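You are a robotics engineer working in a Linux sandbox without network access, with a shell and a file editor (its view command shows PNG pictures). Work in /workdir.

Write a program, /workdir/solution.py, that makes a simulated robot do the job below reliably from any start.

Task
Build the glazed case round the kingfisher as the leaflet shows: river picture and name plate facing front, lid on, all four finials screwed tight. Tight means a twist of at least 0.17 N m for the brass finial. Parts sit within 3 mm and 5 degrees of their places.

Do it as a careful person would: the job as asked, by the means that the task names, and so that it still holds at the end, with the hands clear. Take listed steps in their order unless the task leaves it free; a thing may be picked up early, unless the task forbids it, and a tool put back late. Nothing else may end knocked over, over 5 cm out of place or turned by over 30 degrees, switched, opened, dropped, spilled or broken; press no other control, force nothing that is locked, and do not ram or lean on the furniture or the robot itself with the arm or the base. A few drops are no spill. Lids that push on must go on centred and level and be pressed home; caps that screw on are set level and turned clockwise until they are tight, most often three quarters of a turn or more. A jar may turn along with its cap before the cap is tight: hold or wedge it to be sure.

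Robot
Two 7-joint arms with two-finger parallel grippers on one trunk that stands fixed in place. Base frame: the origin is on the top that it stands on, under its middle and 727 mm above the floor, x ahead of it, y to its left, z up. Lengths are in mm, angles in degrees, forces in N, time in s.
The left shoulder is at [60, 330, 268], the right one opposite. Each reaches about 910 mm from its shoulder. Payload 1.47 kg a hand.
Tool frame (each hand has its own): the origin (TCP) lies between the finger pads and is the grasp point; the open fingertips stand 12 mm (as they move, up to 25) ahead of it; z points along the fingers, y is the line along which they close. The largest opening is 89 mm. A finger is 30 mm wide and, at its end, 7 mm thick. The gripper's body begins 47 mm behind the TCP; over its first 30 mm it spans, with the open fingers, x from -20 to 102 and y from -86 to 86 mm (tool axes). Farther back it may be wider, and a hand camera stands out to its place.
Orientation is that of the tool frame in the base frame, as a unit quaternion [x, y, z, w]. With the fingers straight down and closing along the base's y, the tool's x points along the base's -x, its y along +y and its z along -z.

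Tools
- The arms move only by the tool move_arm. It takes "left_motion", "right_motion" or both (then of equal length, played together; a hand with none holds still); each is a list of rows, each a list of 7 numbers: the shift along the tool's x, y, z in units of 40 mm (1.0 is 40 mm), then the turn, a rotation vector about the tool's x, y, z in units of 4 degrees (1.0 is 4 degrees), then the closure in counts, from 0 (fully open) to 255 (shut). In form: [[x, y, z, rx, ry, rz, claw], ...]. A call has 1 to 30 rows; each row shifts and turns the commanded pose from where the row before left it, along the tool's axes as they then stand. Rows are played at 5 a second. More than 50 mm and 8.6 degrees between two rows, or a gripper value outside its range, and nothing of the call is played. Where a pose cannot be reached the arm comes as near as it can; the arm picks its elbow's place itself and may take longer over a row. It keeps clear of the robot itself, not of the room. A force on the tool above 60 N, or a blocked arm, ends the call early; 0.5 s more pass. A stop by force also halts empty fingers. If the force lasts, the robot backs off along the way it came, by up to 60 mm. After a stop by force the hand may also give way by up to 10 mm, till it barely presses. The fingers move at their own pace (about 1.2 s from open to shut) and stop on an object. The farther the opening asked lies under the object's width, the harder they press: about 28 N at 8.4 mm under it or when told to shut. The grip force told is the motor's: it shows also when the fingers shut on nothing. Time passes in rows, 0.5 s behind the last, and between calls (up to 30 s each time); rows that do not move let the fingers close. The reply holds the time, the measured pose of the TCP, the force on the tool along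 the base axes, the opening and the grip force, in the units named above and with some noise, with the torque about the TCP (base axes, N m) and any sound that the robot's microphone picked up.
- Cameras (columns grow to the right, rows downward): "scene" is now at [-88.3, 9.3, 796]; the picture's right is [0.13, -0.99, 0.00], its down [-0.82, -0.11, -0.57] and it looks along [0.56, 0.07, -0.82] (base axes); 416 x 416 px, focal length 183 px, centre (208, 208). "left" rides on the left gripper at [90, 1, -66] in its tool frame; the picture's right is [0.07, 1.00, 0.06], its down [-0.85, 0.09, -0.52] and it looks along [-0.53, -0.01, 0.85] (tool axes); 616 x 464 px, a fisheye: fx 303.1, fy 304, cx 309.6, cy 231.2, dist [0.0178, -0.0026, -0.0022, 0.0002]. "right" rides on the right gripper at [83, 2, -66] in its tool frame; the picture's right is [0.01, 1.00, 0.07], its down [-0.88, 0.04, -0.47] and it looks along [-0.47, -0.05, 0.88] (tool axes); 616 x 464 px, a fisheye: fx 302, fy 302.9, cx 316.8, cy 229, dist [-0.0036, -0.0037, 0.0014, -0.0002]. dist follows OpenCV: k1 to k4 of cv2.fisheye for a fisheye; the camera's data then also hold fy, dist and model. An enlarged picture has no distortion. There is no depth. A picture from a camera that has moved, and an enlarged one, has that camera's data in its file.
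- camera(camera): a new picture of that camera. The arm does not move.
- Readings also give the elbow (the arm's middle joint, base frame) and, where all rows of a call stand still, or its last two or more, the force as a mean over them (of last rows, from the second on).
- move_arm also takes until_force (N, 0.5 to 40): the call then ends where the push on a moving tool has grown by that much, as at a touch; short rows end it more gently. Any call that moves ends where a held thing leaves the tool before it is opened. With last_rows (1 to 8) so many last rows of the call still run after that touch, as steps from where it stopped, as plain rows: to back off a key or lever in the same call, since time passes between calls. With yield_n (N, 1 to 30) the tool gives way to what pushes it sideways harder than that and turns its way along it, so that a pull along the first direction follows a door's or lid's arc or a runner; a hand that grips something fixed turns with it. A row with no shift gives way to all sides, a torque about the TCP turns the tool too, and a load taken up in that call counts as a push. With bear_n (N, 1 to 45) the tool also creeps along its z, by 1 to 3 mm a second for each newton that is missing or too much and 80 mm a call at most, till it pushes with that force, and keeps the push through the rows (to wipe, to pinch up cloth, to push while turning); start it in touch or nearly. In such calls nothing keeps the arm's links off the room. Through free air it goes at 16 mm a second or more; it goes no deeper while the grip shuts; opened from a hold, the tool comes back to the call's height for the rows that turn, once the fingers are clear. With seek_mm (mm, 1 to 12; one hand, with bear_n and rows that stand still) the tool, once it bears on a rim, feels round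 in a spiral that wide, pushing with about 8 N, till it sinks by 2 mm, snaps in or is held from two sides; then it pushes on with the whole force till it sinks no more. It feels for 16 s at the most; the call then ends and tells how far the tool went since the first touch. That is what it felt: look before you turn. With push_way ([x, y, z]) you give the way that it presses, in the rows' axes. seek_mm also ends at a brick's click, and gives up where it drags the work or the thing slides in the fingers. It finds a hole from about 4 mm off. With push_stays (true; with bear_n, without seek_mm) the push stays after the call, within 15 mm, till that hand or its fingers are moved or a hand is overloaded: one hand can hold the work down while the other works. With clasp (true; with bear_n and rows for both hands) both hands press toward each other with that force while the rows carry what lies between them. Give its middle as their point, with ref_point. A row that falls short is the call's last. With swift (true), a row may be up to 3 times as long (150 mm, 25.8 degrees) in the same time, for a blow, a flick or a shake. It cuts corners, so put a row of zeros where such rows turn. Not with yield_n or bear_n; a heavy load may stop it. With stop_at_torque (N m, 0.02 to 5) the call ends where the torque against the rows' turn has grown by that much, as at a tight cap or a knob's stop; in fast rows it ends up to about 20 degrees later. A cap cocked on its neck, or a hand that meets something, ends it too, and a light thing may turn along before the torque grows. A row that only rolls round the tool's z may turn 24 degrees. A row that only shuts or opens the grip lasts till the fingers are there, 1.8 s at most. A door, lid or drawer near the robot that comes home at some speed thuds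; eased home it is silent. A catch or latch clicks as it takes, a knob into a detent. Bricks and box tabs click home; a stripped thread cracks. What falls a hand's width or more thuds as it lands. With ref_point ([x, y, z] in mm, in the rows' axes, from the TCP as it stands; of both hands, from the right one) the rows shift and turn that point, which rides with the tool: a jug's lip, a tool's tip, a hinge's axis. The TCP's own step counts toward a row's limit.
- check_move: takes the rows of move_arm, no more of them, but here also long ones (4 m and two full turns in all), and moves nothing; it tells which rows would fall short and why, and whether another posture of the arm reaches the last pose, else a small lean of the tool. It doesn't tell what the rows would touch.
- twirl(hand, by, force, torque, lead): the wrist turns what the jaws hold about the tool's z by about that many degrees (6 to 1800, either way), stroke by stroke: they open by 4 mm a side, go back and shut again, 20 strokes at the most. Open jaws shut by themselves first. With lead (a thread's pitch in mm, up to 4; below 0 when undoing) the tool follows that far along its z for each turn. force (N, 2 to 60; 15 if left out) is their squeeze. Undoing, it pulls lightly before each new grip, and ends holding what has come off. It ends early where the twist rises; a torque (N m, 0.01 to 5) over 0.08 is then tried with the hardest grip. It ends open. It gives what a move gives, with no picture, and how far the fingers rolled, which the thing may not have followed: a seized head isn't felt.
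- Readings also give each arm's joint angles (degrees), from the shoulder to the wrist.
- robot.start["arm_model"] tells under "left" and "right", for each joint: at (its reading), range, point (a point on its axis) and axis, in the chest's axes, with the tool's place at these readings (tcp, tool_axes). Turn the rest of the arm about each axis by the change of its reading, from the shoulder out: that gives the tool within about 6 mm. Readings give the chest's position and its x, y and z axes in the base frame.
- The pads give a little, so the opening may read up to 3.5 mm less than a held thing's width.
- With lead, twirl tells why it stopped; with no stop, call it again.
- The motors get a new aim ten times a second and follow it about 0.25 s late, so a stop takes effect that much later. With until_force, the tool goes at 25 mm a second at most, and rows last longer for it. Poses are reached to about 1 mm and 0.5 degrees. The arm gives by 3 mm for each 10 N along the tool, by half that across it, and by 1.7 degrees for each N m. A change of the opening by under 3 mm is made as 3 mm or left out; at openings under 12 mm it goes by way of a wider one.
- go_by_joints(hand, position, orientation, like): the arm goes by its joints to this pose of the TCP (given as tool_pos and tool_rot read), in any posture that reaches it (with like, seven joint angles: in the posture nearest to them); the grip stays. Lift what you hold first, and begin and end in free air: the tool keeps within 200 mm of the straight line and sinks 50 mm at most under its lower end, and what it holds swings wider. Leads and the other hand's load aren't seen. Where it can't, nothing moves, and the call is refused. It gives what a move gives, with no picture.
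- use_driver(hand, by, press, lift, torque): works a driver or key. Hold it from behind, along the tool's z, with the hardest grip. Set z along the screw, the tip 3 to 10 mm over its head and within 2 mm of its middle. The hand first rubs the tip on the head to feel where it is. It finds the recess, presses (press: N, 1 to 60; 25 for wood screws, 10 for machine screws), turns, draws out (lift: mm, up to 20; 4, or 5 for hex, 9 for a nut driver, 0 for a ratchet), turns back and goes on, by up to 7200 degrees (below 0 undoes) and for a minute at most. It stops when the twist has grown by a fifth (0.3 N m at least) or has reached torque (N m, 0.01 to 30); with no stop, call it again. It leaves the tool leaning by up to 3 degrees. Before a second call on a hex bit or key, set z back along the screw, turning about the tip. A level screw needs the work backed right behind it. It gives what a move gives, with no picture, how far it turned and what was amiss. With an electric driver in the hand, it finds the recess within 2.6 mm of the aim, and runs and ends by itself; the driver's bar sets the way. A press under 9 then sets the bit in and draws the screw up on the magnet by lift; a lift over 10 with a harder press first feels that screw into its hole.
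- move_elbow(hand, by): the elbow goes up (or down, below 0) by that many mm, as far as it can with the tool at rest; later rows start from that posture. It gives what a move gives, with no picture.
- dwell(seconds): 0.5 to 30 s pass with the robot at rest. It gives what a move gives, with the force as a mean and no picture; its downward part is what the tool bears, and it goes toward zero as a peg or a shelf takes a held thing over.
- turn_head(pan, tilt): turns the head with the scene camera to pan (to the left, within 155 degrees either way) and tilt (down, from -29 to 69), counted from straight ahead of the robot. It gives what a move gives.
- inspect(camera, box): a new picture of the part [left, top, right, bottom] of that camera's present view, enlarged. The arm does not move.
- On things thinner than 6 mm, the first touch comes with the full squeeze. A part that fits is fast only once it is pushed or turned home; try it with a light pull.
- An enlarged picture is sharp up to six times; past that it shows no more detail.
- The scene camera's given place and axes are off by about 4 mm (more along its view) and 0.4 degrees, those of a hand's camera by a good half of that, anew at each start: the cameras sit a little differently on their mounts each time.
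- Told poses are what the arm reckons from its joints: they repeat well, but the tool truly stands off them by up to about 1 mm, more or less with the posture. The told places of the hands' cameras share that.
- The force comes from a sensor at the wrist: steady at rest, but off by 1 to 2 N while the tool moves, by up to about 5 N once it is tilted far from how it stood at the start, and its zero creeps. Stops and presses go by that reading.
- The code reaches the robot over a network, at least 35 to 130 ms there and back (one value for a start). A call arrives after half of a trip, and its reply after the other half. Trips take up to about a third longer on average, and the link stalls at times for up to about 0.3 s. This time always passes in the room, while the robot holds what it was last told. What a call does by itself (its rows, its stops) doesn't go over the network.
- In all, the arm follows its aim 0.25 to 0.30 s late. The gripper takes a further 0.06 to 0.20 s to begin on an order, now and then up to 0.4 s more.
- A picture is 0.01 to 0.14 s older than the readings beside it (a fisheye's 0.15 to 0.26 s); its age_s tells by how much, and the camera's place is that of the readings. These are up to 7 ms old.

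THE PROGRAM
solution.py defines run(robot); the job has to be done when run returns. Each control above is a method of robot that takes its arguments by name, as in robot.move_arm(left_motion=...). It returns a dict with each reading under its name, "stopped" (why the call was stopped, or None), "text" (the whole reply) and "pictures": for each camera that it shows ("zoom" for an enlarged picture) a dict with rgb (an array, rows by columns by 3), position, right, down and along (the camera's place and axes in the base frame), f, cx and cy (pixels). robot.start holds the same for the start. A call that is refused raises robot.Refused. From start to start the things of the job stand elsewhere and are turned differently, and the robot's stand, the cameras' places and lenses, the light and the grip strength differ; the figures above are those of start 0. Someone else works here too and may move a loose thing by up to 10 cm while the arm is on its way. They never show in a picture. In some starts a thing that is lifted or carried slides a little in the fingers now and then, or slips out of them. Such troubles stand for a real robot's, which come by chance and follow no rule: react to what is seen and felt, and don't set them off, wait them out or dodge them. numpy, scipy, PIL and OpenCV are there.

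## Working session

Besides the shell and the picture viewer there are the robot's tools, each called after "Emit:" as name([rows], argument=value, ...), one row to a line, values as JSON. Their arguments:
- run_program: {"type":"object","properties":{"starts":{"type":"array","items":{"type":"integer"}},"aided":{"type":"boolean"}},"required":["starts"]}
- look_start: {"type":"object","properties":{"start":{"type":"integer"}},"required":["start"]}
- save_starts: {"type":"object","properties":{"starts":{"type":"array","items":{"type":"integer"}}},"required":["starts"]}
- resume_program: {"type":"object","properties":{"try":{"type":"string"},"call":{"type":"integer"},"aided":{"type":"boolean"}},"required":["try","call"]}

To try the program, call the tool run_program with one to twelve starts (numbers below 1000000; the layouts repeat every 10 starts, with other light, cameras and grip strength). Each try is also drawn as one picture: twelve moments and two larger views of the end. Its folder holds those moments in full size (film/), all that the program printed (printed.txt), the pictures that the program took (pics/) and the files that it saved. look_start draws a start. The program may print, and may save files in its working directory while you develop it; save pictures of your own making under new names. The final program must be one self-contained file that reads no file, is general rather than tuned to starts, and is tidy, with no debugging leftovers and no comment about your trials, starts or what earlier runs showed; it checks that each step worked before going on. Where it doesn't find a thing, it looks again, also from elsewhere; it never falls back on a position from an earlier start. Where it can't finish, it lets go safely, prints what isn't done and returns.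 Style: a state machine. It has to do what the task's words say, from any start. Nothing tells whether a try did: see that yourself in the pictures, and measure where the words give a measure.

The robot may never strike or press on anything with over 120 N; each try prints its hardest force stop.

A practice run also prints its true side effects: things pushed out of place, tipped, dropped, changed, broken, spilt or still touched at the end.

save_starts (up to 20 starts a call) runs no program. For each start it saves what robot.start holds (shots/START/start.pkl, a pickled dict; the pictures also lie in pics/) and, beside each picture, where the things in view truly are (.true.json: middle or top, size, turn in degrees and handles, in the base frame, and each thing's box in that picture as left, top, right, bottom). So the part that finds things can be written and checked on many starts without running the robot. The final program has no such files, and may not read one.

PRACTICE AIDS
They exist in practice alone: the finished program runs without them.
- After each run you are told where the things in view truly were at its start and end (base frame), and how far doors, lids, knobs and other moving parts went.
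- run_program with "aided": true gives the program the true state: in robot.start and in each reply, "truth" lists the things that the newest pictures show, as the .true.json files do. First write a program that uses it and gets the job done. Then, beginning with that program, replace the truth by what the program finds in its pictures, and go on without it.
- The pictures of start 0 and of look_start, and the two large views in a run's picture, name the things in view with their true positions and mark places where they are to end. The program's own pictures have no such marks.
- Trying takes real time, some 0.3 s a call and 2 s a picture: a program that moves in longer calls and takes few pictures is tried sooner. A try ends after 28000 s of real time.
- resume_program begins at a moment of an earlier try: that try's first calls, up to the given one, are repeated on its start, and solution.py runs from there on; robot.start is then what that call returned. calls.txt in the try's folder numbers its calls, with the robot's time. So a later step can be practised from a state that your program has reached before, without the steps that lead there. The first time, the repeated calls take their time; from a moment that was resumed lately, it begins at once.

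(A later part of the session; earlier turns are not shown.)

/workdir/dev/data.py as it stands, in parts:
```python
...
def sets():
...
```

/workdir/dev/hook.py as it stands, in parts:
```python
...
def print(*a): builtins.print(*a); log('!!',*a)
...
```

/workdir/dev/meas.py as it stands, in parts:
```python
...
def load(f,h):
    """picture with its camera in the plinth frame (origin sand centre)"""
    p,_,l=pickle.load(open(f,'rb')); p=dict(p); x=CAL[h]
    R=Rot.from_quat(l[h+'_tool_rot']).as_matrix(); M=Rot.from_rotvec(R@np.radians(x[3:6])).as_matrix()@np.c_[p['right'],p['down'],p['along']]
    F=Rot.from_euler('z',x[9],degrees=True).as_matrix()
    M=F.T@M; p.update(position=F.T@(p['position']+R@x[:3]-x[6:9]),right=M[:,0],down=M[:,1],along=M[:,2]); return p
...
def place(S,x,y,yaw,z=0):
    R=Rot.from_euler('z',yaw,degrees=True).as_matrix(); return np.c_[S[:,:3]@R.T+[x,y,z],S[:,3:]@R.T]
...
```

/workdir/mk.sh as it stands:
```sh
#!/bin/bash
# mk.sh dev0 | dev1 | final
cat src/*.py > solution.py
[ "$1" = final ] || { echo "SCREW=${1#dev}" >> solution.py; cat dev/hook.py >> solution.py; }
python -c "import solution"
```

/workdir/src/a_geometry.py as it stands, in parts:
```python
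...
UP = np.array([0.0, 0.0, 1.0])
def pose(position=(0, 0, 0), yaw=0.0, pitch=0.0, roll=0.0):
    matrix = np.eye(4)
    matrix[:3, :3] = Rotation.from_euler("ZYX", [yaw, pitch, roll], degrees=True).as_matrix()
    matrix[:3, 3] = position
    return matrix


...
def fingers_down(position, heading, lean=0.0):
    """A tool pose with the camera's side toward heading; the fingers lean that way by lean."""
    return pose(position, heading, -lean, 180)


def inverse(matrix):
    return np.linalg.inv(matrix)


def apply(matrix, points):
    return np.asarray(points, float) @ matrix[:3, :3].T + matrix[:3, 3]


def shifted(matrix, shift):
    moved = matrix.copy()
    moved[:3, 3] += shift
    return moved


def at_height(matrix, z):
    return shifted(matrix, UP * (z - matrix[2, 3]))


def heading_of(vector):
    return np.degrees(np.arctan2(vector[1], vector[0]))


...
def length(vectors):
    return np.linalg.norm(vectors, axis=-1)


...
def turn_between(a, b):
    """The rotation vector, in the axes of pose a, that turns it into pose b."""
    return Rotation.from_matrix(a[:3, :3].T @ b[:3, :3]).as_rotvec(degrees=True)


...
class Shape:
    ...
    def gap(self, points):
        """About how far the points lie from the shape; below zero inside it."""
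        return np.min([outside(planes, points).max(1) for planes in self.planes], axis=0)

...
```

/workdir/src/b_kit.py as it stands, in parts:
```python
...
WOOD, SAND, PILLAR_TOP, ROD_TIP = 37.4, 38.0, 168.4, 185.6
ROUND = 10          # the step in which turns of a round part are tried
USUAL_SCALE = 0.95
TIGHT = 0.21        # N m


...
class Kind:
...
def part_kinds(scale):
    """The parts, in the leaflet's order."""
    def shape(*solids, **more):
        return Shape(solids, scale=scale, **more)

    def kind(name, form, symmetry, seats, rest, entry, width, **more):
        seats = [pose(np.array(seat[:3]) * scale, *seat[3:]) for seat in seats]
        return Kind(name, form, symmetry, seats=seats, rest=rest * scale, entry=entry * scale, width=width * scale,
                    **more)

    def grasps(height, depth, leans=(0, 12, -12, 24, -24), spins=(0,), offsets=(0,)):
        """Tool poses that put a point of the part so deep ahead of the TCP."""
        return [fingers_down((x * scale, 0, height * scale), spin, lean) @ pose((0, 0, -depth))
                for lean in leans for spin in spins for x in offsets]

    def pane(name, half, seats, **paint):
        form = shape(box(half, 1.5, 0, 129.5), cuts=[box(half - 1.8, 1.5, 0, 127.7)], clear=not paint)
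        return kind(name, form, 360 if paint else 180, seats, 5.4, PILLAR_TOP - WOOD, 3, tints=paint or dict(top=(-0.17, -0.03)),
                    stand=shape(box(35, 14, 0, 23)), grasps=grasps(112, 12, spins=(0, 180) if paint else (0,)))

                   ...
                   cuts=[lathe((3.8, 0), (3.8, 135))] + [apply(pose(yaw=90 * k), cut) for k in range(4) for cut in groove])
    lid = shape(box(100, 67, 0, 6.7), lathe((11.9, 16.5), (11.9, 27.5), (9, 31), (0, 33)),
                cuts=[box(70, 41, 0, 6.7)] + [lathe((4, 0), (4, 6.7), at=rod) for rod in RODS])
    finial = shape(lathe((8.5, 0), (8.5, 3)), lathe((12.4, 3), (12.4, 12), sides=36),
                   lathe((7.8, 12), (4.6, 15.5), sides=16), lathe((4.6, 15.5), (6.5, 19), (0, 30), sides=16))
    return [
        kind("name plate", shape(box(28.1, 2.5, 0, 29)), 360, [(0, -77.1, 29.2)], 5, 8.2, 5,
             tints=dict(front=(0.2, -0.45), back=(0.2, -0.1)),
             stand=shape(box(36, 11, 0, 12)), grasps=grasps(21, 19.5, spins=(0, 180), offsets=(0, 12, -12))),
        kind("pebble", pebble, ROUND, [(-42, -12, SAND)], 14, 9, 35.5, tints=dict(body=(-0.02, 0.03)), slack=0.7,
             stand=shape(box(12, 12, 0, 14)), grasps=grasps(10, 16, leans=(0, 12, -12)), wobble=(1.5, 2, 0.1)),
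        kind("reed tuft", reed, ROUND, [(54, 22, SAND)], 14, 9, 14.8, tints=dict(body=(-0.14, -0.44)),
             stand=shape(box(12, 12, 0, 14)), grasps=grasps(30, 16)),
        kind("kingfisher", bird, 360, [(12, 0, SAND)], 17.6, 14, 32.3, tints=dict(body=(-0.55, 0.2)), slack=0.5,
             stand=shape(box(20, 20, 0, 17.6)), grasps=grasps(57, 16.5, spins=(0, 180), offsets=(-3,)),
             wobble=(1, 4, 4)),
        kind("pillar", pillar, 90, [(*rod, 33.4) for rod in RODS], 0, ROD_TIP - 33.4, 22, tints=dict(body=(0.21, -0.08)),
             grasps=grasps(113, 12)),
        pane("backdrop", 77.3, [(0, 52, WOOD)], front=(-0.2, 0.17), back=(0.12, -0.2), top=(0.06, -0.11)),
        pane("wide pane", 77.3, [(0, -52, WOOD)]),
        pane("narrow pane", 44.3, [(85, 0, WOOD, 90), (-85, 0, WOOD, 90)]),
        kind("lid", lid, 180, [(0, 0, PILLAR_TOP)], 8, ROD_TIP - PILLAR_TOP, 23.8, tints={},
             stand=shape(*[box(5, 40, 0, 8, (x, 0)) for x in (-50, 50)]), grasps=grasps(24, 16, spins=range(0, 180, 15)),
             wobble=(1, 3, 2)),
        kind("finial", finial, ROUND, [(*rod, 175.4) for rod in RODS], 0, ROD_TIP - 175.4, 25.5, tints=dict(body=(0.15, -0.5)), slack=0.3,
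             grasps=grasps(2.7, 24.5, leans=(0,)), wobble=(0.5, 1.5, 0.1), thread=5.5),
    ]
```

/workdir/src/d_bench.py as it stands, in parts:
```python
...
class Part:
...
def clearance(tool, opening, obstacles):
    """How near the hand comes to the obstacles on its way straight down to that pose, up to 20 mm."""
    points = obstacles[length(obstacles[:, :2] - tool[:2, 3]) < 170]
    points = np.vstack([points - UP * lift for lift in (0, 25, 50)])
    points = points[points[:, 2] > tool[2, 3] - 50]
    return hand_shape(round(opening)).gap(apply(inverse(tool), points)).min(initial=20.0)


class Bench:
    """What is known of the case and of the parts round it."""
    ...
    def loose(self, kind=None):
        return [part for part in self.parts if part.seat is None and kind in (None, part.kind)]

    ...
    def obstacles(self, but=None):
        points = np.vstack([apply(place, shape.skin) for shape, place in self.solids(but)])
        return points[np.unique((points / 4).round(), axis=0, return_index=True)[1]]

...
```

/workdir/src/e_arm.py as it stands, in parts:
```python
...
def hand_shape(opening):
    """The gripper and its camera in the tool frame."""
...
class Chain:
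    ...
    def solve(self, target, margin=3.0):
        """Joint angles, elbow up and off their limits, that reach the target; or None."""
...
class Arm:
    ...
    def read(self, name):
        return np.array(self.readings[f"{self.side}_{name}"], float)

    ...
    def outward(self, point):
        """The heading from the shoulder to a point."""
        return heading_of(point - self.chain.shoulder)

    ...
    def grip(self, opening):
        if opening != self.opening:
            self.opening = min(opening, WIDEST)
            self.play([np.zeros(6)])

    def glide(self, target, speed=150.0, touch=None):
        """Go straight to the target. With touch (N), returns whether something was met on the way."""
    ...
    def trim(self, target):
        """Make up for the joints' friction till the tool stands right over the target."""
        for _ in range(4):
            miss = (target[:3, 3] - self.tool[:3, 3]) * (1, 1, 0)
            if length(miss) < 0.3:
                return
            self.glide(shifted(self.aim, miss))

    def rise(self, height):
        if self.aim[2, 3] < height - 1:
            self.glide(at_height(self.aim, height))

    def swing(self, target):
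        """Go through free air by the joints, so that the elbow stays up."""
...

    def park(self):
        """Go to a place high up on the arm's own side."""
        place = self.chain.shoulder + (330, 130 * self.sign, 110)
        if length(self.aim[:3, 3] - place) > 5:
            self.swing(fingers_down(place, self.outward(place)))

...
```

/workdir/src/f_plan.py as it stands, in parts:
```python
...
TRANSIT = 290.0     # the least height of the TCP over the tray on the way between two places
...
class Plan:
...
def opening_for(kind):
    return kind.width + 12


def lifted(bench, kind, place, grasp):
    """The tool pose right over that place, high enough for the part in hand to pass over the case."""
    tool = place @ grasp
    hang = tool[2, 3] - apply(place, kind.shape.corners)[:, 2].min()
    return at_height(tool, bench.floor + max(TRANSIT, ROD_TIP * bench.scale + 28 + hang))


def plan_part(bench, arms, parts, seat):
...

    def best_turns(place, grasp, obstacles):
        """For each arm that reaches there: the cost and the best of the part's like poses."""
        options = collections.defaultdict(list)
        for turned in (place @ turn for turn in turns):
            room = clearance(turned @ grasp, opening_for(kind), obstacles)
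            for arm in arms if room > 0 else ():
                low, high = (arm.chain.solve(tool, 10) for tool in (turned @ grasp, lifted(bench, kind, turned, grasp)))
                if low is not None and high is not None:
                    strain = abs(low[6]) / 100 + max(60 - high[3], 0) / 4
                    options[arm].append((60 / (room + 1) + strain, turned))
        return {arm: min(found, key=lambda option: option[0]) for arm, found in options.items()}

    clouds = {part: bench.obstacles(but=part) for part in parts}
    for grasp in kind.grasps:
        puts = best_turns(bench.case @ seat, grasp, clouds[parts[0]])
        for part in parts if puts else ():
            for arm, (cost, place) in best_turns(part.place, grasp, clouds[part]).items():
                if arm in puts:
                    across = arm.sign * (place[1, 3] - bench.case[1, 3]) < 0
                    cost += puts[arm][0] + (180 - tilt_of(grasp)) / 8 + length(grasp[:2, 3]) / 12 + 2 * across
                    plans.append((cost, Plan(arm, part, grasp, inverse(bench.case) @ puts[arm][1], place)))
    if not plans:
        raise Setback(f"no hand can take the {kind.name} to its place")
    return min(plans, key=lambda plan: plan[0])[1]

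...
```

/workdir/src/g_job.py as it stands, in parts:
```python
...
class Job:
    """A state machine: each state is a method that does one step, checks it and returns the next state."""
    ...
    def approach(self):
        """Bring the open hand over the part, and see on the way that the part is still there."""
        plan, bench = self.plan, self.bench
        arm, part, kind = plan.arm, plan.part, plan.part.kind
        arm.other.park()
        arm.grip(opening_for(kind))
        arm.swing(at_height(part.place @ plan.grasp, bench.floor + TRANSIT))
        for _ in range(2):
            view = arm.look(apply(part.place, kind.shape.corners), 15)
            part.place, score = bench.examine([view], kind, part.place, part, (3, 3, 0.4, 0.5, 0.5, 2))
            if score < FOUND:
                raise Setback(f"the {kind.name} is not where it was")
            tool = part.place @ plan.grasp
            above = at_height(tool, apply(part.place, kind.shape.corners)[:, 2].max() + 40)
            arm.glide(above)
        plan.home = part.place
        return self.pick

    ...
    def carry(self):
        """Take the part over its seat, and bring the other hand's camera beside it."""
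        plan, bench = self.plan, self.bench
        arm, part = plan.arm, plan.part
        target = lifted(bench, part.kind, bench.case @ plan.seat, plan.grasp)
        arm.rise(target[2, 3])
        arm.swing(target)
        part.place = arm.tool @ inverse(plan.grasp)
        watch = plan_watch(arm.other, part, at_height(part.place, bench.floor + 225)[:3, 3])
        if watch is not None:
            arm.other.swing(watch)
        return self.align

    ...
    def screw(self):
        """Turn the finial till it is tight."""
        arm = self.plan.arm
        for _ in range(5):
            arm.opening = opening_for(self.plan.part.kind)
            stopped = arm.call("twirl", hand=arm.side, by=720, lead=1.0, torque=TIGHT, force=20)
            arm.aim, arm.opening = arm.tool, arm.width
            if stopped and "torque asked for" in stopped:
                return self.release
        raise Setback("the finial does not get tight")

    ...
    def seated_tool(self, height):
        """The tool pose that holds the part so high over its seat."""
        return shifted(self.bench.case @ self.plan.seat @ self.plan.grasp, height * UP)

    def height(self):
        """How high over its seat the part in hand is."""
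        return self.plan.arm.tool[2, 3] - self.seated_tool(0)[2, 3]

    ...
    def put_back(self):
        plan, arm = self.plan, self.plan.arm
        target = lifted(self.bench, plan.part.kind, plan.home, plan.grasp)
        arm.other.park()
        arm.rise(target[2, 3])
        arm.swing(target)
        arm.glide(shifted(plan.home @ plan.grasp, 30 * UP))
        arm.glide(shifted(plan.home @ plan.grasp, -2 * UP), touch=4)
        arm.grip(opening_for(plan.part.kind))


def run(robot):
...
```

```bash
cd /workdir && cp dev/t.py dev/plan_test.py; cat > dev/t.py <<'EOF'
exec(open('dev/data.py').read())
st0=pickle.load(open(glob.glob('shots/*/start.pkl')[0],'rb'))
J=Job(type('R',(),dict(start=st0)))
for st,rec,s,P0,K,V,ALL in sets():
    if st not in(29,22): continue
    B=Bench(P0,s); KK={k.name:k for k in B.kinds}
    for k,P in ALL:
        if k.name in KK:
            B.parts.append(Part(KK[k.name],P))
            if k.stand: B.stands.append((KK[k.name].stand,pose((*P[:2,3],B.floor),heading_of(P0[:,0]))))
    print(st,[(p.kind.name[:3],*np.round(apply(inverse(P0),p.place[:3,3])).astype(int).tolist()) for p in B.parts])
    for n in('name plate','pebble','finial'):
        k=KK[n]
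        for p in B.loose(k):
          ob=B.obstacles(p)
          for g in k.grasps[::3 if n=='name plate' else 1]:
            if n=='name plate':
                if st==29: print(n,g[:3,2],[(round(clearance(P@g,17,ob),1),[(a.chain.solve(P@g,10) is not None,a.chain.solve(lifted(B,k,P,g),10) is not None) for a in J.arms]) for P in(p.place,P0@k.seats[0])])
            else: print(n,np.array([clearance(p.place@pose(yaw=y)@g,opening_for(k),ob) for y in range(0,180,10)]).round(1))
EOF
python dev/t.py
```

```text
29 [('pil', -192, -57, 0), ('pil', -262, -61, 0), ('pil', -181, -11, 0), ('pil', -233, 4, 0), ('bac', -233, 152, 5), ('nar', -340, 82, 5), ('nar', -341, 8, 5), ('wid', -196, 83, 5), ('kin', 186, -65, 16), ('ree', 260, -64, 13), ('peb', 325, -63, 13), ('nam', -334, -71, 5), ('lid', 250, 122, 7), ('fin', 147, -12, -1), ('fin', 215, 10, -1)]
name plate [ 0. -0. -1.] [(np.float64(5.4), [(True, False), (True, True)]), (np.float64(6.6), [(True, True), (True, False)])]
name plate [ 0.  0. -1.] [(np.float64(-13.2), [(True, False), (True, True)]), (np.float64(5.4), [(True, True), (True, False)])]
name plate [ 0.21 -0.   -0.98] [(np.float64(-9.0), [(True, False), (True, True)]), (np.float64(-2.8), [(True, True), (True, True)])]
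name plate [-0.21  0.   -0.98] [(np.float64(-14.5), [(False, False), (True, True)]), (np.float64(-3.9), [(True, True), (False, False)])]
name plate [-0.21 -0.   -0.98] [(np.float64(5.2), [(False, False), (True, True)]), (np.float64(4.6), [(True, True), (False, False)])]
name plate [ 0.21  0.   -0.98] [(np.float64(-11.4), [(True, False), (True, True)]), (np.float64(4.3), [(True, True), (True, True)])]
name plate [ 0.41 -0.   -0.91] [(np.float64(-20.2), [(True, True), (True, True)]), (np.float64(-18.7), [(True, True), (True, True)])]
name plate [-0.41  0.   -0.91] [(np.float64(0.8), [(False, False), (True, True)]), (np.float64(-18.9), [(True, True), (False, False)])]
name plate [-0.41 -0.   -0.91] [(np.float64(3.9), [(False, False), (True, True)]), (np.float64(-18.9), [(True, True), (False, False)])]
name plate [ 0.41  0.   -0.91] [(np.float64(-20.2), [(True, True), (True, True)]), (np.float64(-18.7), [(True, True), (True, True)])]
pebble [ 6.8  7.3  4.7 -1.  -1.8 -0.4  4.6  7.2  6.7  6.8  7.3  2.4 -6.9 -7.4 -5.7  3.3  7.2  6.7]
pebble [  6.8   7.3   3.3   2.7   2.9   2.7   2.8   7.2   6.7   6.8   7.3   8.3   5.8  -3.6  -8.6 -10.6  -3.    1.9]
pebble [ 1.9  7.1  8.3  3.6  3.6  3.3  8.1  6.5  2.3  2.5 -3.3 -9.9 -8.6 -2.3  6.3  8.1  7.2  6.7]
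finial [ -9.4  -7.4  -1.5   0.7  -3.4  -8.1  -9.5  -9.5  -8.7  -6.1  -3.8  -8.6 -10.3 -10.6 -13.6 -14.4 -13.9 -12.3]
finial [ 5.6 13.1 10.8 10.7 11.  13.2 15.7 15.7 13.2 10.4 13.5 16.6 14.3  8.9  2.9  2.4  2.2  1.9]
22 [('pil', -191, -42, 0), ('pil', -241, -38, 0), ('pil', -173, 6, 0), ('pil', -233, 7, 0), ('bac', -195, 85, 5), ('nar', -340, 86, 5), ('nar', -340, 12, 5), ('wid', -232, 156, 5), ('kin', 186, -67, 16), ('ree', 260, -67, 14), ('peb', 326, -68, 13), ('nam', -337, -67, 5), ('lid', 253, 119, 8), ('fin', 160, -6, -1), ('fin', 215, -4, -1)]
pebble [ 6.8  6.7  7.1  8.   9.3 11.   9.9  8.4  7.4  6.8  6.7  7.1  4.8 -5.4 -6.9 -6.2  1.5  7.4]
pebble [ 3.1  1.9  6.1  8.   9.3 11.   9.9  8.4  7.4  2.9  2.2 -1.4 -8.9 -8.4 -3.   5.2  8.4  7.4]
pebble [  6.8   6.7   7.1   8.    9.3  11.    9.9   8.4   7.4   6.8   6.7   7.1   8.    8.   -1.6  -7.7 -10.7  -4.2]
finial [-13.7 -12.5  -7.2  -4.8   0.    2.8  -1.6  -6.7  -9.5  -9.6  -8.9  -5.8  -1.5  -3.7  -6.   -4.9 -11.1 -13.1]
finial [  2.1  -7.9 -14.9 -14.6 -13.2  -7.6   0.1   6.5   3.  -10.3 -12.2  -5.5  -7.   -7.1  -5.3  -1.2   5.4   5.5]
```

```bash
cd /workdir && python - <<'EOF'
s=open('src/b_kit.py').read()
i=s.index("    def grasps(");j=s.index("    def pane(")
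s=s[:i]+'''    def grasps(height, leans=(0, 12, -12, 24, -24), spins=(0,), offsets=(0,)):
        """Tool poses with the fingertips at that height of the part; leaning fingers rock on their corners."""
        return [fingers_down((x * scale, 0, height * scale + abs(lean) / 10), spin, lean)
                @ pose((6 * np.sign(lean), 0, -FINGERTIP)) for lean in leans for spin in spins for x in offsets]

'''+s[j:]
s=s.replace("grasps(112, 12, ","grasps(99, ").replace("grasps(21, 19.5, ","grasps(15, ").replace("grasps(10, 16, leans=(0, 12, -12))","grasps(2.5, leans=(0, 12, -12))").replace("grasps(30, 16)","grasps(22)").replace("grasps(57, 16.5, ","grasps(48, leans=(0, 12, -12), ").replace("grasps(113, 12)","grasps(100)").replace("grasps(24, 16, ","grasps(14, ").replace("grasps(2.7, 24.5, leans=(0,))","grasps(2.7)")
s=s.replace("USUAL_SCALE = 0.95\n","USUAL_SCALE = 0.95\nFINGERTIP = 24.5    # ahead of the TCP\n")
open('src/b_kit.py','w').write(s)
s=open('src/d_bench.py').read()
s=s.replace('''    points = points[points[:, 2] > tool[2, 3] - 50]
    return hand_shape(round(opening)).gap(''','''    points = points[points[:, 2] > apply(tool, hand.corners)[:, 2].min() - 1.5]
    return hand.gap(''').replace('''    points = obstacles[length''','''    hand = hand_shape(round(opening))
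    points = obstacles[length''')
open('src/d_bench.py','w').write(s)
s=open('src/e_arm.py').read()
s=s.replace('''    def park(self''','''    def stretched(self, tool, pivot):
        """The tool pose, leaned outward about the pivot no more than the arm needs to reach it."""
        frame = pose(pivot, self.outward(pivot))
        leaned = (frame @ pose(pitch=-lean) @ inverse(frame) @ tool for lean in range(0, 25, 6))
        return next((option for option in leaned if self.chain.solve(option) is not None), tool)

    def park(self''')
open('src/e_arm.py','w').write(s)
s=open('src/f_plan.py').read()
s=s.replace("def lifted(bench, kind,","def lifted(bench, arm, kind,").replace("    return at_height(tool, bench.floor + max(TRANSIT, ROD_TIP * bench.scale + 28 + hang))","    rise = UP * (bench.floor + max(TRANSIT, ROD_TIP * bench.scale + 28 + hang) - tool[2, 3])\n    return arm.stretched(shifted(tool, rise), place[:3, 3] + rise)")
s=s.replace("def best_turns(place, grasp, obstacles)","def best_turns(place, grasp, obstacles, stroke)")
s=s.replace('''                low, high = (arm.chain.solve(tool, 10) for tool in (turned @ grasp, lifted(bench, kind, turned, grasp)))
                if low is not None and high is not None:
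                    strain = abs(low[6]) / 100 + max(60 - high[3], 0) / 4
''','''                way = (turned @ grasp, shifted(turned @ grasp, stroke * UP), lifted(bench, arm, kind, turned, grasp))
                joints = [arm.chain.solve(tool) for tool in way]
                if all(angles is not None and abs(angles[6]) < 160 for angles in joints):
                    strain = abs(joints[0][6]) / 100 + max(60 - joints[1][3], 0) / 4
''').replace("clouds[parts[0]])","clouds[parts[0]], kind.entry + 25)").replace("clouds[part]).items","clouds[part], 40).items")
open('src/f_plan.py','w').write(s)
s=open('src/g_job.py').read()
s=s.replace("lifted(bench, part.kind","lifted(bench, arm, part.kind").replace("lifted(self.bench, plan.part.kind","lifted(self.bench, arm, plan.part.kind")
s=s.replace("arm.swing(at_height(part.place @ plan.grasp, bench.floor + TRANSIT))","arm.swing(arm.raised(part.place @ plan.grasp, bench.floor + TRANSIT))")
s=s.replace('''            above = at_height(tool, apply(part.place, kind.shape.corners)[:, 2].max() + 40)
            arm.glide(above)
''','''            arm.glide(arm.raised(tool, apply(part.place, kind.shape.corners)[:, 2].max() + 40))
''')
s=s.replace('''        arm = self.plan.arm
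        for _ in range(5):
''','''        plan, arm = self.plan, self.plan.arm
        heading = heading_of(plan.grasp[:, 1]) + 90
        upright = pose(yaw=heading) @ plan.part.kind.grasps[0]
        if length(turn_between(plan.grasp, upright)) > 1.5 or length((plan.grasp - upright)[:3, 3]) > 1.5:
            height, plan.grasp = self.height(), upright
            arm.grip(opening_for(plan.part.kind))
            arm.glide(self.seated_tool(height), speed=30)
            arm.trim(self.seated_tool(height))
        for _ in range(5):
''')
open('src/g_job.py','w').write(s)
s=open('src/e_arm.py').read()
s=s.replace('''    def rise(self, height):
        if self.aim[2, 3] < height - 1:
            self.glide(at_height(self.aim, height))
''','''    def raised(self, tool, height):
        tool = at_height(tool, height)
        return self.stretched(tool, apply(tool, FINGERTIP * UP))

    def rise(self, height):
        if self.aim[2, 3] < height - 1:
            self.glide(self.raised(self.aim, height))
''')
open('src/e_arm.py','w').write(s)
s=open('dev/plan_test.py').read().replace("lifted(B,k","lifted(B,a,k")
open('dev/plan_test.py','w').write(s)
EOF
python dev/plan_test.py; python - <<'EOF'
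exec(open('/workdir/dev/lib.py').read())
k=part_kinds(.93)[-1]
for g in k.grasps: print(g[:3,2],apply(g,hand_shape(24).corners)[:,2].min().round(2),apply(inverse(g),[(0,0,3),(0,0,11)]))
EOF
```

```text
20 40s nam r0 18/7, peb l12 19/17, ree l24 20/12, kin l0 20/20, pil r12 11/13, pil l0 16/13, pil r0 11/14, pil r0 20/13, bac r0 20/17, wid r0 19/17, nar l0 20/20, nar r0 20/20, lid l0 20/20, fin l0 20/15, fin l0 20/15
21 32s nam l0 19/7, peb l12 13/19, ree l24 20/13, kin l0 20/20, pil r0 16/14, pil r0 17/14, pil r0 20/14, pil r0 20/14, bac r0 20/18, wid r0 18/18, nar r0 20/20, nar l0 20/20, lid l0 20/20, fin l0 13/15, fin l12 18/15
26 30s nam l0 17/7, peb l12 19/17, ree l24 20/12, kin l0 20/20, pil r0 19/13, pil r0 20/13, pil r0 14/13, pil r0 20/13, bac r0 15/17, wid r0 20/16, nar r0 20/20, nar l0 20/20, lid l0 20/20, fin l0 16/15, fin l12 13/15
29 42s nam r0 17/7, peb l12 20/17, ree l24 20/12, kin l0 20/20, pil l0 20/13, pil l0 18/13, pil r0 20/14, pil r0 20/13, bac r0 20/16, wid l0 20/17, nar l0 20/20, nar r0 20/20, lid l0 20/20, fin l0 20/15, fin l12 12/15
22 41s nam r0 17/7, peb l12 16/17, ree l24 20/12, kin l0 20/20, pil l0 13/13, pil r12 15/13, pil r0 14/13, pil r0 20/14, bac r0 18/17, wid r0 20/17, nar l0 20/20, nar r0 20/20, lid l0 20/20, fin l0 18/15, fin l12 14/15
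23 32s nam l0 19/7, peb l12 16/19, ree l24 20/13, kin l0 20/20, pil r0 20/14, pil r0 20/14, pil r0 12/14, pil r0 20/14, bac r0 17/18, wid r0 20/18, nar r0 20/20, nar r0 20/20, lid l0 20/20, fin l0 20/15, fin l12 17/15
25 30s nam l0 18/7, peb l12 20/17, ree l24 20/12, kin l0 20/20, pil r0 13/13, pil r0 16/13, pil r0 20/14, pil r0 20/13, bac r0 17/16, wid r0 20/16, nar r0 20/20, nar r0 20/20, lid l0 20/20, fin l0 12/15, fin l0 20/15
27 33s nam l0 18/7, peb l12 16/17, ree l24 20/12, kin l0 20/20, pil r0 15/13, pil r0 20/13, pil r12 13/13, pil r0 20/13, bac r0 15/16, wid r0 20/16, nar r0 20/20, nar r0 20/20, lid l0 20/20, fin l0 20/15, fin l0 20/15
28 30s nam r0 17/7, peb l12 20/17, ree l24 20/12, kin l0 20/19, pil r0 20/13, pil r0 20/13, pil r0 20/13, pil r0 20/13, bac r0 18/16, wid r0 20/16, nar r0 20/20, nar r0 20/20, lid l0 20/20, fin l0 20/15, fin l12 13/15
[ 0. -0. -1.] 2.49 [[ 0.    0.   24.01]
 [ 0.    0.   16.01]]
[ 0.21 -0.   -0.98] 2.45 [[-6.15 -0.   25.2 ]
 [-4.48  0.   17.37]]
[-0.21 -0.   -0.98] 2.45 [[ 6.15 -0.   25.2 ]
 [ 4.48  0.   17.37]]
[ 0.41 -0.   -0.91] 2.45 [[-6.78 -0.   26.25]
 [-3.52  0.   18.94]]
[-0.41 -0.   -0.91] 2.45 [[ 6.78 -0.   26.25]
 [ 3.52  0.   18.94]]
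```

```bash
cd /workdir && ./mk.sh dev0
```

```text
(no output)
```

Emit:
run_program(starts=[30,31,32,39], aided=true)

```text
start 30: the program ran to its end; ended at 480 s after 407 calls; force stops 0; side effects: none; picture: runs/012_start30/film.png
truly, at the start (base frame, mm): case plinth middle [525.0, 31.0, 88.0], turned 58.0 degrees; grooved pillar middle [460.0, -137.0, 64.0], turned -18.0 degrees; grooved pillar middle [451.0, -173.0, 64.0], turned 106.0 degrees; grooved pillar middle [407.0, -124.0, 64.0], turned 135.0 degrees; grooved pillar middle [390.0, -159.0, 64.0], turned -119.0 degrees; painted backdrop middle [261.0, -78.0, 66.0], turned 58.0 degrees; narrow pane middle [263.0, -206.0, 66.0], turned 58.0 degrees; narrow pane middle [326.0, -246.0, 66.0], turned 58.0 degrees; wide pane middle [340.0, -84.0, 66.0], turned 58.0 degrees; kingfisher middle [666.0, 146.0, 63.0], turned 58.0 degrees; reed tuft middle [713.0, 221.0, 53.0], turned 19.0 degrees; river pebble middle [748.0, 276.0, 20.0], turned -65.0 degrees; kingfisher name plate middle [398.0, -286.0, 19.0], turned -122.0 degrees; case lid middle [551.0, 313.0, 24.0], turned 58.0 degrees; brass finial middle [596.0, 193.0, 14.0], turned 88.0 degrees; brass finial middle [631.0, 232.0, 14.0], turned -64.0 degrees
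truly, at the end (base frame, mm): case plinth middle [525.0, 31.0, 88.0], turned 58.0 degrees; grooved pillar middle [460.0, -137.0, 64.0], turned -18.0 degrees; grooved pillar middle [451.0, -173.0, 64.0], turned 106.0 degrees; grooved pillar middle [407.0, -124.0, 64.0], turned 135.0 degrees; grooved pillar middle [390.0, -159.0, 64.0], turned -119.0 degrees; painted backdrop middle [260.0, -77.0, 66.0], turned 58.0 degrees; narrow pane middle [262.0, -205.0, 66.0], turned 58.0 degrees; narrow pane middle [325.0, -245.0, 66.0], turned 58.0 degrees; wide pane middle [339.0, -83.0, 66.0], turned 58.0 degrees; kingfisher middle [666.0, 146.0, 63.0], turned 58.0 degrees; reed tuft middle [713.0, 221.0, 53.0], turned 19.0 degrees; river pebble middle [748.0, 276.0, 20.0], turned -65.0 degrees; kingfisher name plate middle [397.0, -286.0, 19.0], turned -122.0 degrees; case lid middle [551.0, 313.0, 24.0], turned 58.0 degrees; brass finial middle [596.0, 193.0, 14.0], turned 88.0 degrees; brass finial middle [631.0, 232.0, 14.0], turned -64.0 degrees
insert: the name plate does not find its way in
insert: the name plate does not find its way in
insert: the name plate does not find its way in
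insert: the name plate does not find its way in
insert: the name plate does not find its way in
insert: the name plate does not find its way in
Not done: name plate x 1, pebble x 1, reed tuft x 1, kingfisher x 1, pillar x 4, backdrop x 1, wide pane x 1, narrow pane x 2, lid x 1, finial x 4
sim 480 real 852

start 31: the program ran to its end; ended at 440 s after 248 calls; force stops 0; side effects: none; picture: runs/012_start31/film.png
truly, at the start (base frame, mm): case plinth middle [451.0, -5.0, 92.0], turned 37.0 degrees; grooved pillar middle [331.0, -140.0, 67.0], turned 130.0 degrees; grooved pillar middle [302.0, -178.0, 67.0], turned -144.0 degrees; grooved pillar middle [291.0, -109.0, 67.0], turned 124.0 degrees; grooved pillar middle [248.0, -163.0, 67.0], turned -15.0 degrees; painted backdrop middle [159.0, -13.0, 69.0], turned 37.0 degrees; narrow pane middle [114.0, -137.0, 69.0], turned 37.0 degrees; narrow pane middle [160.0, -198.0, 69.0], turned 37.0 degrees; wide pane middle [232.0, -48.0, 69.0], turned 37.0 degrees; kingfisher middle [629.0, 54.0, 66.0], turned 37.0 degrees; reed tuft middle [701.0, 109.0, 56.0], turned -52.0 degrees; river pebble middle [755.0, 149.0, 22.0], turned -162.0 degrees; kingfisher name plate middle [214.0, -263.0, 21.0], turned -145.0 degrees; case lid middle [579.0, 256.0, 26.0], turned 37.0 degrees; brass finial middle [584.0, 98.0, 16.0], turned -129.0 degrees; brass finial middle [611.0, 125.0, 16.0], turned -34.0 degrees
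truly, at the end (base frame, mm): case plinth middle [451.0, -5.0, 92.0], turned 37.0 degrees; grooved pillar middle [331.0, -140.0, 67.0], turned 130.0 degrees; grooved pillar middle [302.0, -178.0, 67.0], turned -144.0 degrees; grooved pillar middle [291.0, -109.0, 67.0], turned 124.0 degrees; grooved pillar middle [248.0, -163.0, 67.0], turned -15.0 degrees; painted backdrop middle [159.0, -13.0, 69.0], turned 37.0 degrees; narrow pane middle [114.0, -137.0, 69.0], turned 37.0 degrees; narrow pane middle [160.0, -198.0, 69.0], turned 37.0 degrees; wide pane middle [232.0, -48.0, 69.0], turned 37.0 degrees; kingfisher middle [629.0, 54.0, 66.0], turned 37.0 degrees; reed tuft middle [701.0, 109.0, 56.0], turned -52.0 degrees; river pebble middle [755.0, 149.0, 22.0], turned -162.0 degrees; kingfisher name plate middle [214.0, -263.0, 21.0], turned -145.0 degrees; case lid middle [579.0, 256.0, 26.0], turned 37.0 degrees; brass finial middle [584.0, 98.0, 16.0], turned -129.0 degrees; brass finial middle [611.0, 125.0, 16.0], turned -34.0 degrees
approach: the arm fell short
approach: the arm fell short
approach: the arm fell short
approach: the arm fell short
approach: the arm fell short
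approach: the arm fell short
Not done: name plate x 1, pebble x 1, reed tuft x 1, kingfisher x 1, pillar x 4, backdrop x 1, wide pane x 1, narrow pane x 2, lid x 1, finial x 4
sim 440 real 532

start 32: the program ran to its end; ended at 269 s after 178 calls; force stops 0; side effects: none; picture: runs/012_start32/film.png
truly, at the start (base frame, mm): case plinth middle [535.0, -4.0, 88.0], turned 54.0 degrees; grooved pillar middle [451.0, -179.0, 64.0], turned -118.0 degrees; grooved pillar middle [418.0, -217.0, 64.0], turned 58.0 degrees; grooved pillar middle [422.0, -136.0, 64.0], turned 148.0 degrees; grooved pillar middle [386.0, -184.0, 64.0], turned 119.0 degrees; painted backdrop middle [343.0, -106.0, 66.0], turned 54.0 degrees; narrow pane middle [257.0, -222.0, 66.0], turned 54.0 degrees; narrow pane middle [317.0, -266.0, 66.0], turned 54.0 degrees; wide pane middle [264.0, -94.0, 66.0], turned 54.0 degrees; kingfisher middle [684.0, 100.0, 63.0], turned 54.0 degrees; reed tuft middle [736.0, 171.0, 53.0], turned 17.0 degrees; kingfisher name plate middle [385.0, -311.0, 19.0], turned -126.0 degrees; case lid middle [581.0, 275.0, 24.0], turned 54.0 degrees; brass finial middle [628.0, 126.0, 14.0], turned -109.0 degrees; brass finial middle [659.0, 172.0, 14.0], turned -97.0 degrees; brass finial middle [704.0, 205.0, 14.0], turned -153.0 degrees
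truly, at the end (base frame, mm): case plinth middle [535.0, -4.0, 88.0], turned 54.0 degrees; grooved pillar middle [451.0, -179.0, 64.0], turned -118.0 degrees; grooved pillar middle [418.0, -217.0, 64.0], turned 58.0 degrees; grooved pillar middle [422.0, -136.0, 64.0], turned 148.0 degrees; grooved pillar middle [386.0, -184.0, 64.0], turned 119.0 degrees; painted backdrop middle [343.0, -106.0, 66.0], turned 54.0 degrees; narrow pane middle [257.0, -222.0, 66.0], turned 54.0 degrees; narrow pane middle [317.0, -266.0, 66.0], turned 54.0 degrees; wide pane middle [264.0, -94.0, 66.0], turned 54.0 degrees; kingfisher middle [684.0, 100.0, 63.0], turned 54.0 degrees; reed tuft middle [737.0, 171.0, 53.0], turned 20.0 degrees; river pebble middle [514.0, -38.0, 42.0], turned -158.0 degrees; kingfisher name plate middle [587.0, -42.0, 42.0], turned 54.0 degrees; case lid middle [581.0, 275.0, 24.0], turned 54.0 degrees; brass finial middle [628.0, 126.0, 14.0], turned -109.0 degrees; brass finial middle [659.0, 172.0, 14.0], turned -97.0 degrees
carry: go_by_joints was refused: it found no way there; nothing moved
carry: go_by_joints was refused: it found no way there; nothing moved
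carry: go_by_joints was refused: it found no way there; nothing moved
carry: go_by_joints was refused: it found no way there; nothing moved
carry: go_by_joints was refused: it found no way there; nothing moved
recover: the arm fell short
Not done: reed tuft x 1, kingfisher x 1, pillar x 4, backdrop x 1, wide pane x 1, narrow pane x 2, lid x 1, finial x 4
sim 269 real 367

start 39: the program ran to its end; ended at 257 s after 173 calls; force stops 0; side effects: none; picture: runs/012_start39/film.png
truly, at the start (base frame, mm): case plinth middle [538.0, 124.0, 87.0], turned 76.0 degrees; grooved pillar middle [540.0, -74.0, 63.0], turned -115.0 degrees; grooved pillar middle [527.0, -143.0, 63.0], turned -13.0 degrees; grooved pillar middle [498.0, -53.0, 63.0], turned -87.0 degrees; grooved pillar middle [471.0, -99.0, 63.0], turned -39.0 degrees; painted backdrop middle [324.0, -63.0, 65.0], turned 76.0 degrees; narrow pane middle [366.0, -184.0, 65.0], turned 76.0 degrees; narrow pane middle [438.0, -201.0, 65.0], turned 76.0 degrees; wide pane middle [400.0, -44.0, 65.0], turned 76.0 degrees; kingfisher middle [635.0, 277.0, 62.0], turned 76.0 degrees; reed tuft middle [656.0, 363.0, 51.0], turned 155.0 degrees; river pebble middle [671.0, 426.0, 19.0], turned -143.0 degrees; kingfisher name plate middle [519.0, -216.0, 18.0], turned -104.0 degrees; case lid middle [473.0, 398.0, 22.0], turned 76.0 degrees; brass finial middle [578.0, 266.0, 13.0], turned -52.0 degrees; brass finial middle [573.0, 337.0, 13.0], turned 76.0 degrees
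truly, at the end (base frame, mm): case plinth middle [538.0, 124.0, 87.0], turned 76.0 degrees; grooved pillar middle [540.0, -74.0, 63.0], turned -115.0 degrees; grooved pillar middle [527.0, -143.0, 63.0], turned -13.0 degrees; grooved pillar middle [498.0, -53.0, 63.0], turned -87.0 degrees; grooved pillar middle [471.0, -99.0, 63.0], turned -39.0 degrees; painted backdrop middle [324.0, -63.0, 65.0], turned 76.0 degrees; narrow pane middle [366.0, -184.0, 65.0], turned 76.0 degrees; narrow pane middle [438.0, -201.0, 65.0], turned 76.0 degrees; wide pane middle [400.0, -44.0, 65.0], turned 76.0 degrees; kingfisher middle [635.0, 277.0, 62.0], turned 76.0 degrees; reed tuft middle [656.0, 363.0, 51.0], turned 155.0 degrees; river pebble middle [671.0, 426.0, 19.0], turned -143.0 degrees; kingfisher name plate middle [527.0, -209.0, 21.0], turned -106.0 degrees; case lid middle [473.0, 398.0, 22.0], turned 76.0 degrees; brass finial middle [578.0, 266.0, 13.0], turned -52.0 degrees; brass finial middle [573.0, 337.0, 13.0], turned 76.0 degrees
insert: the arm fell short
align: the arm fell short
align: the arm fell short
align: the arm fell short
align: the arm fell short
align: the arm fell short
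Not done: name plate x 1, pebble x 1, reed tuft x 1, kingfisher x 1, pillar x 4, backdrop x 1, wide pane x 1, narrow pane x 2, lid x 1, finial x 4
sim 257 real 364
```

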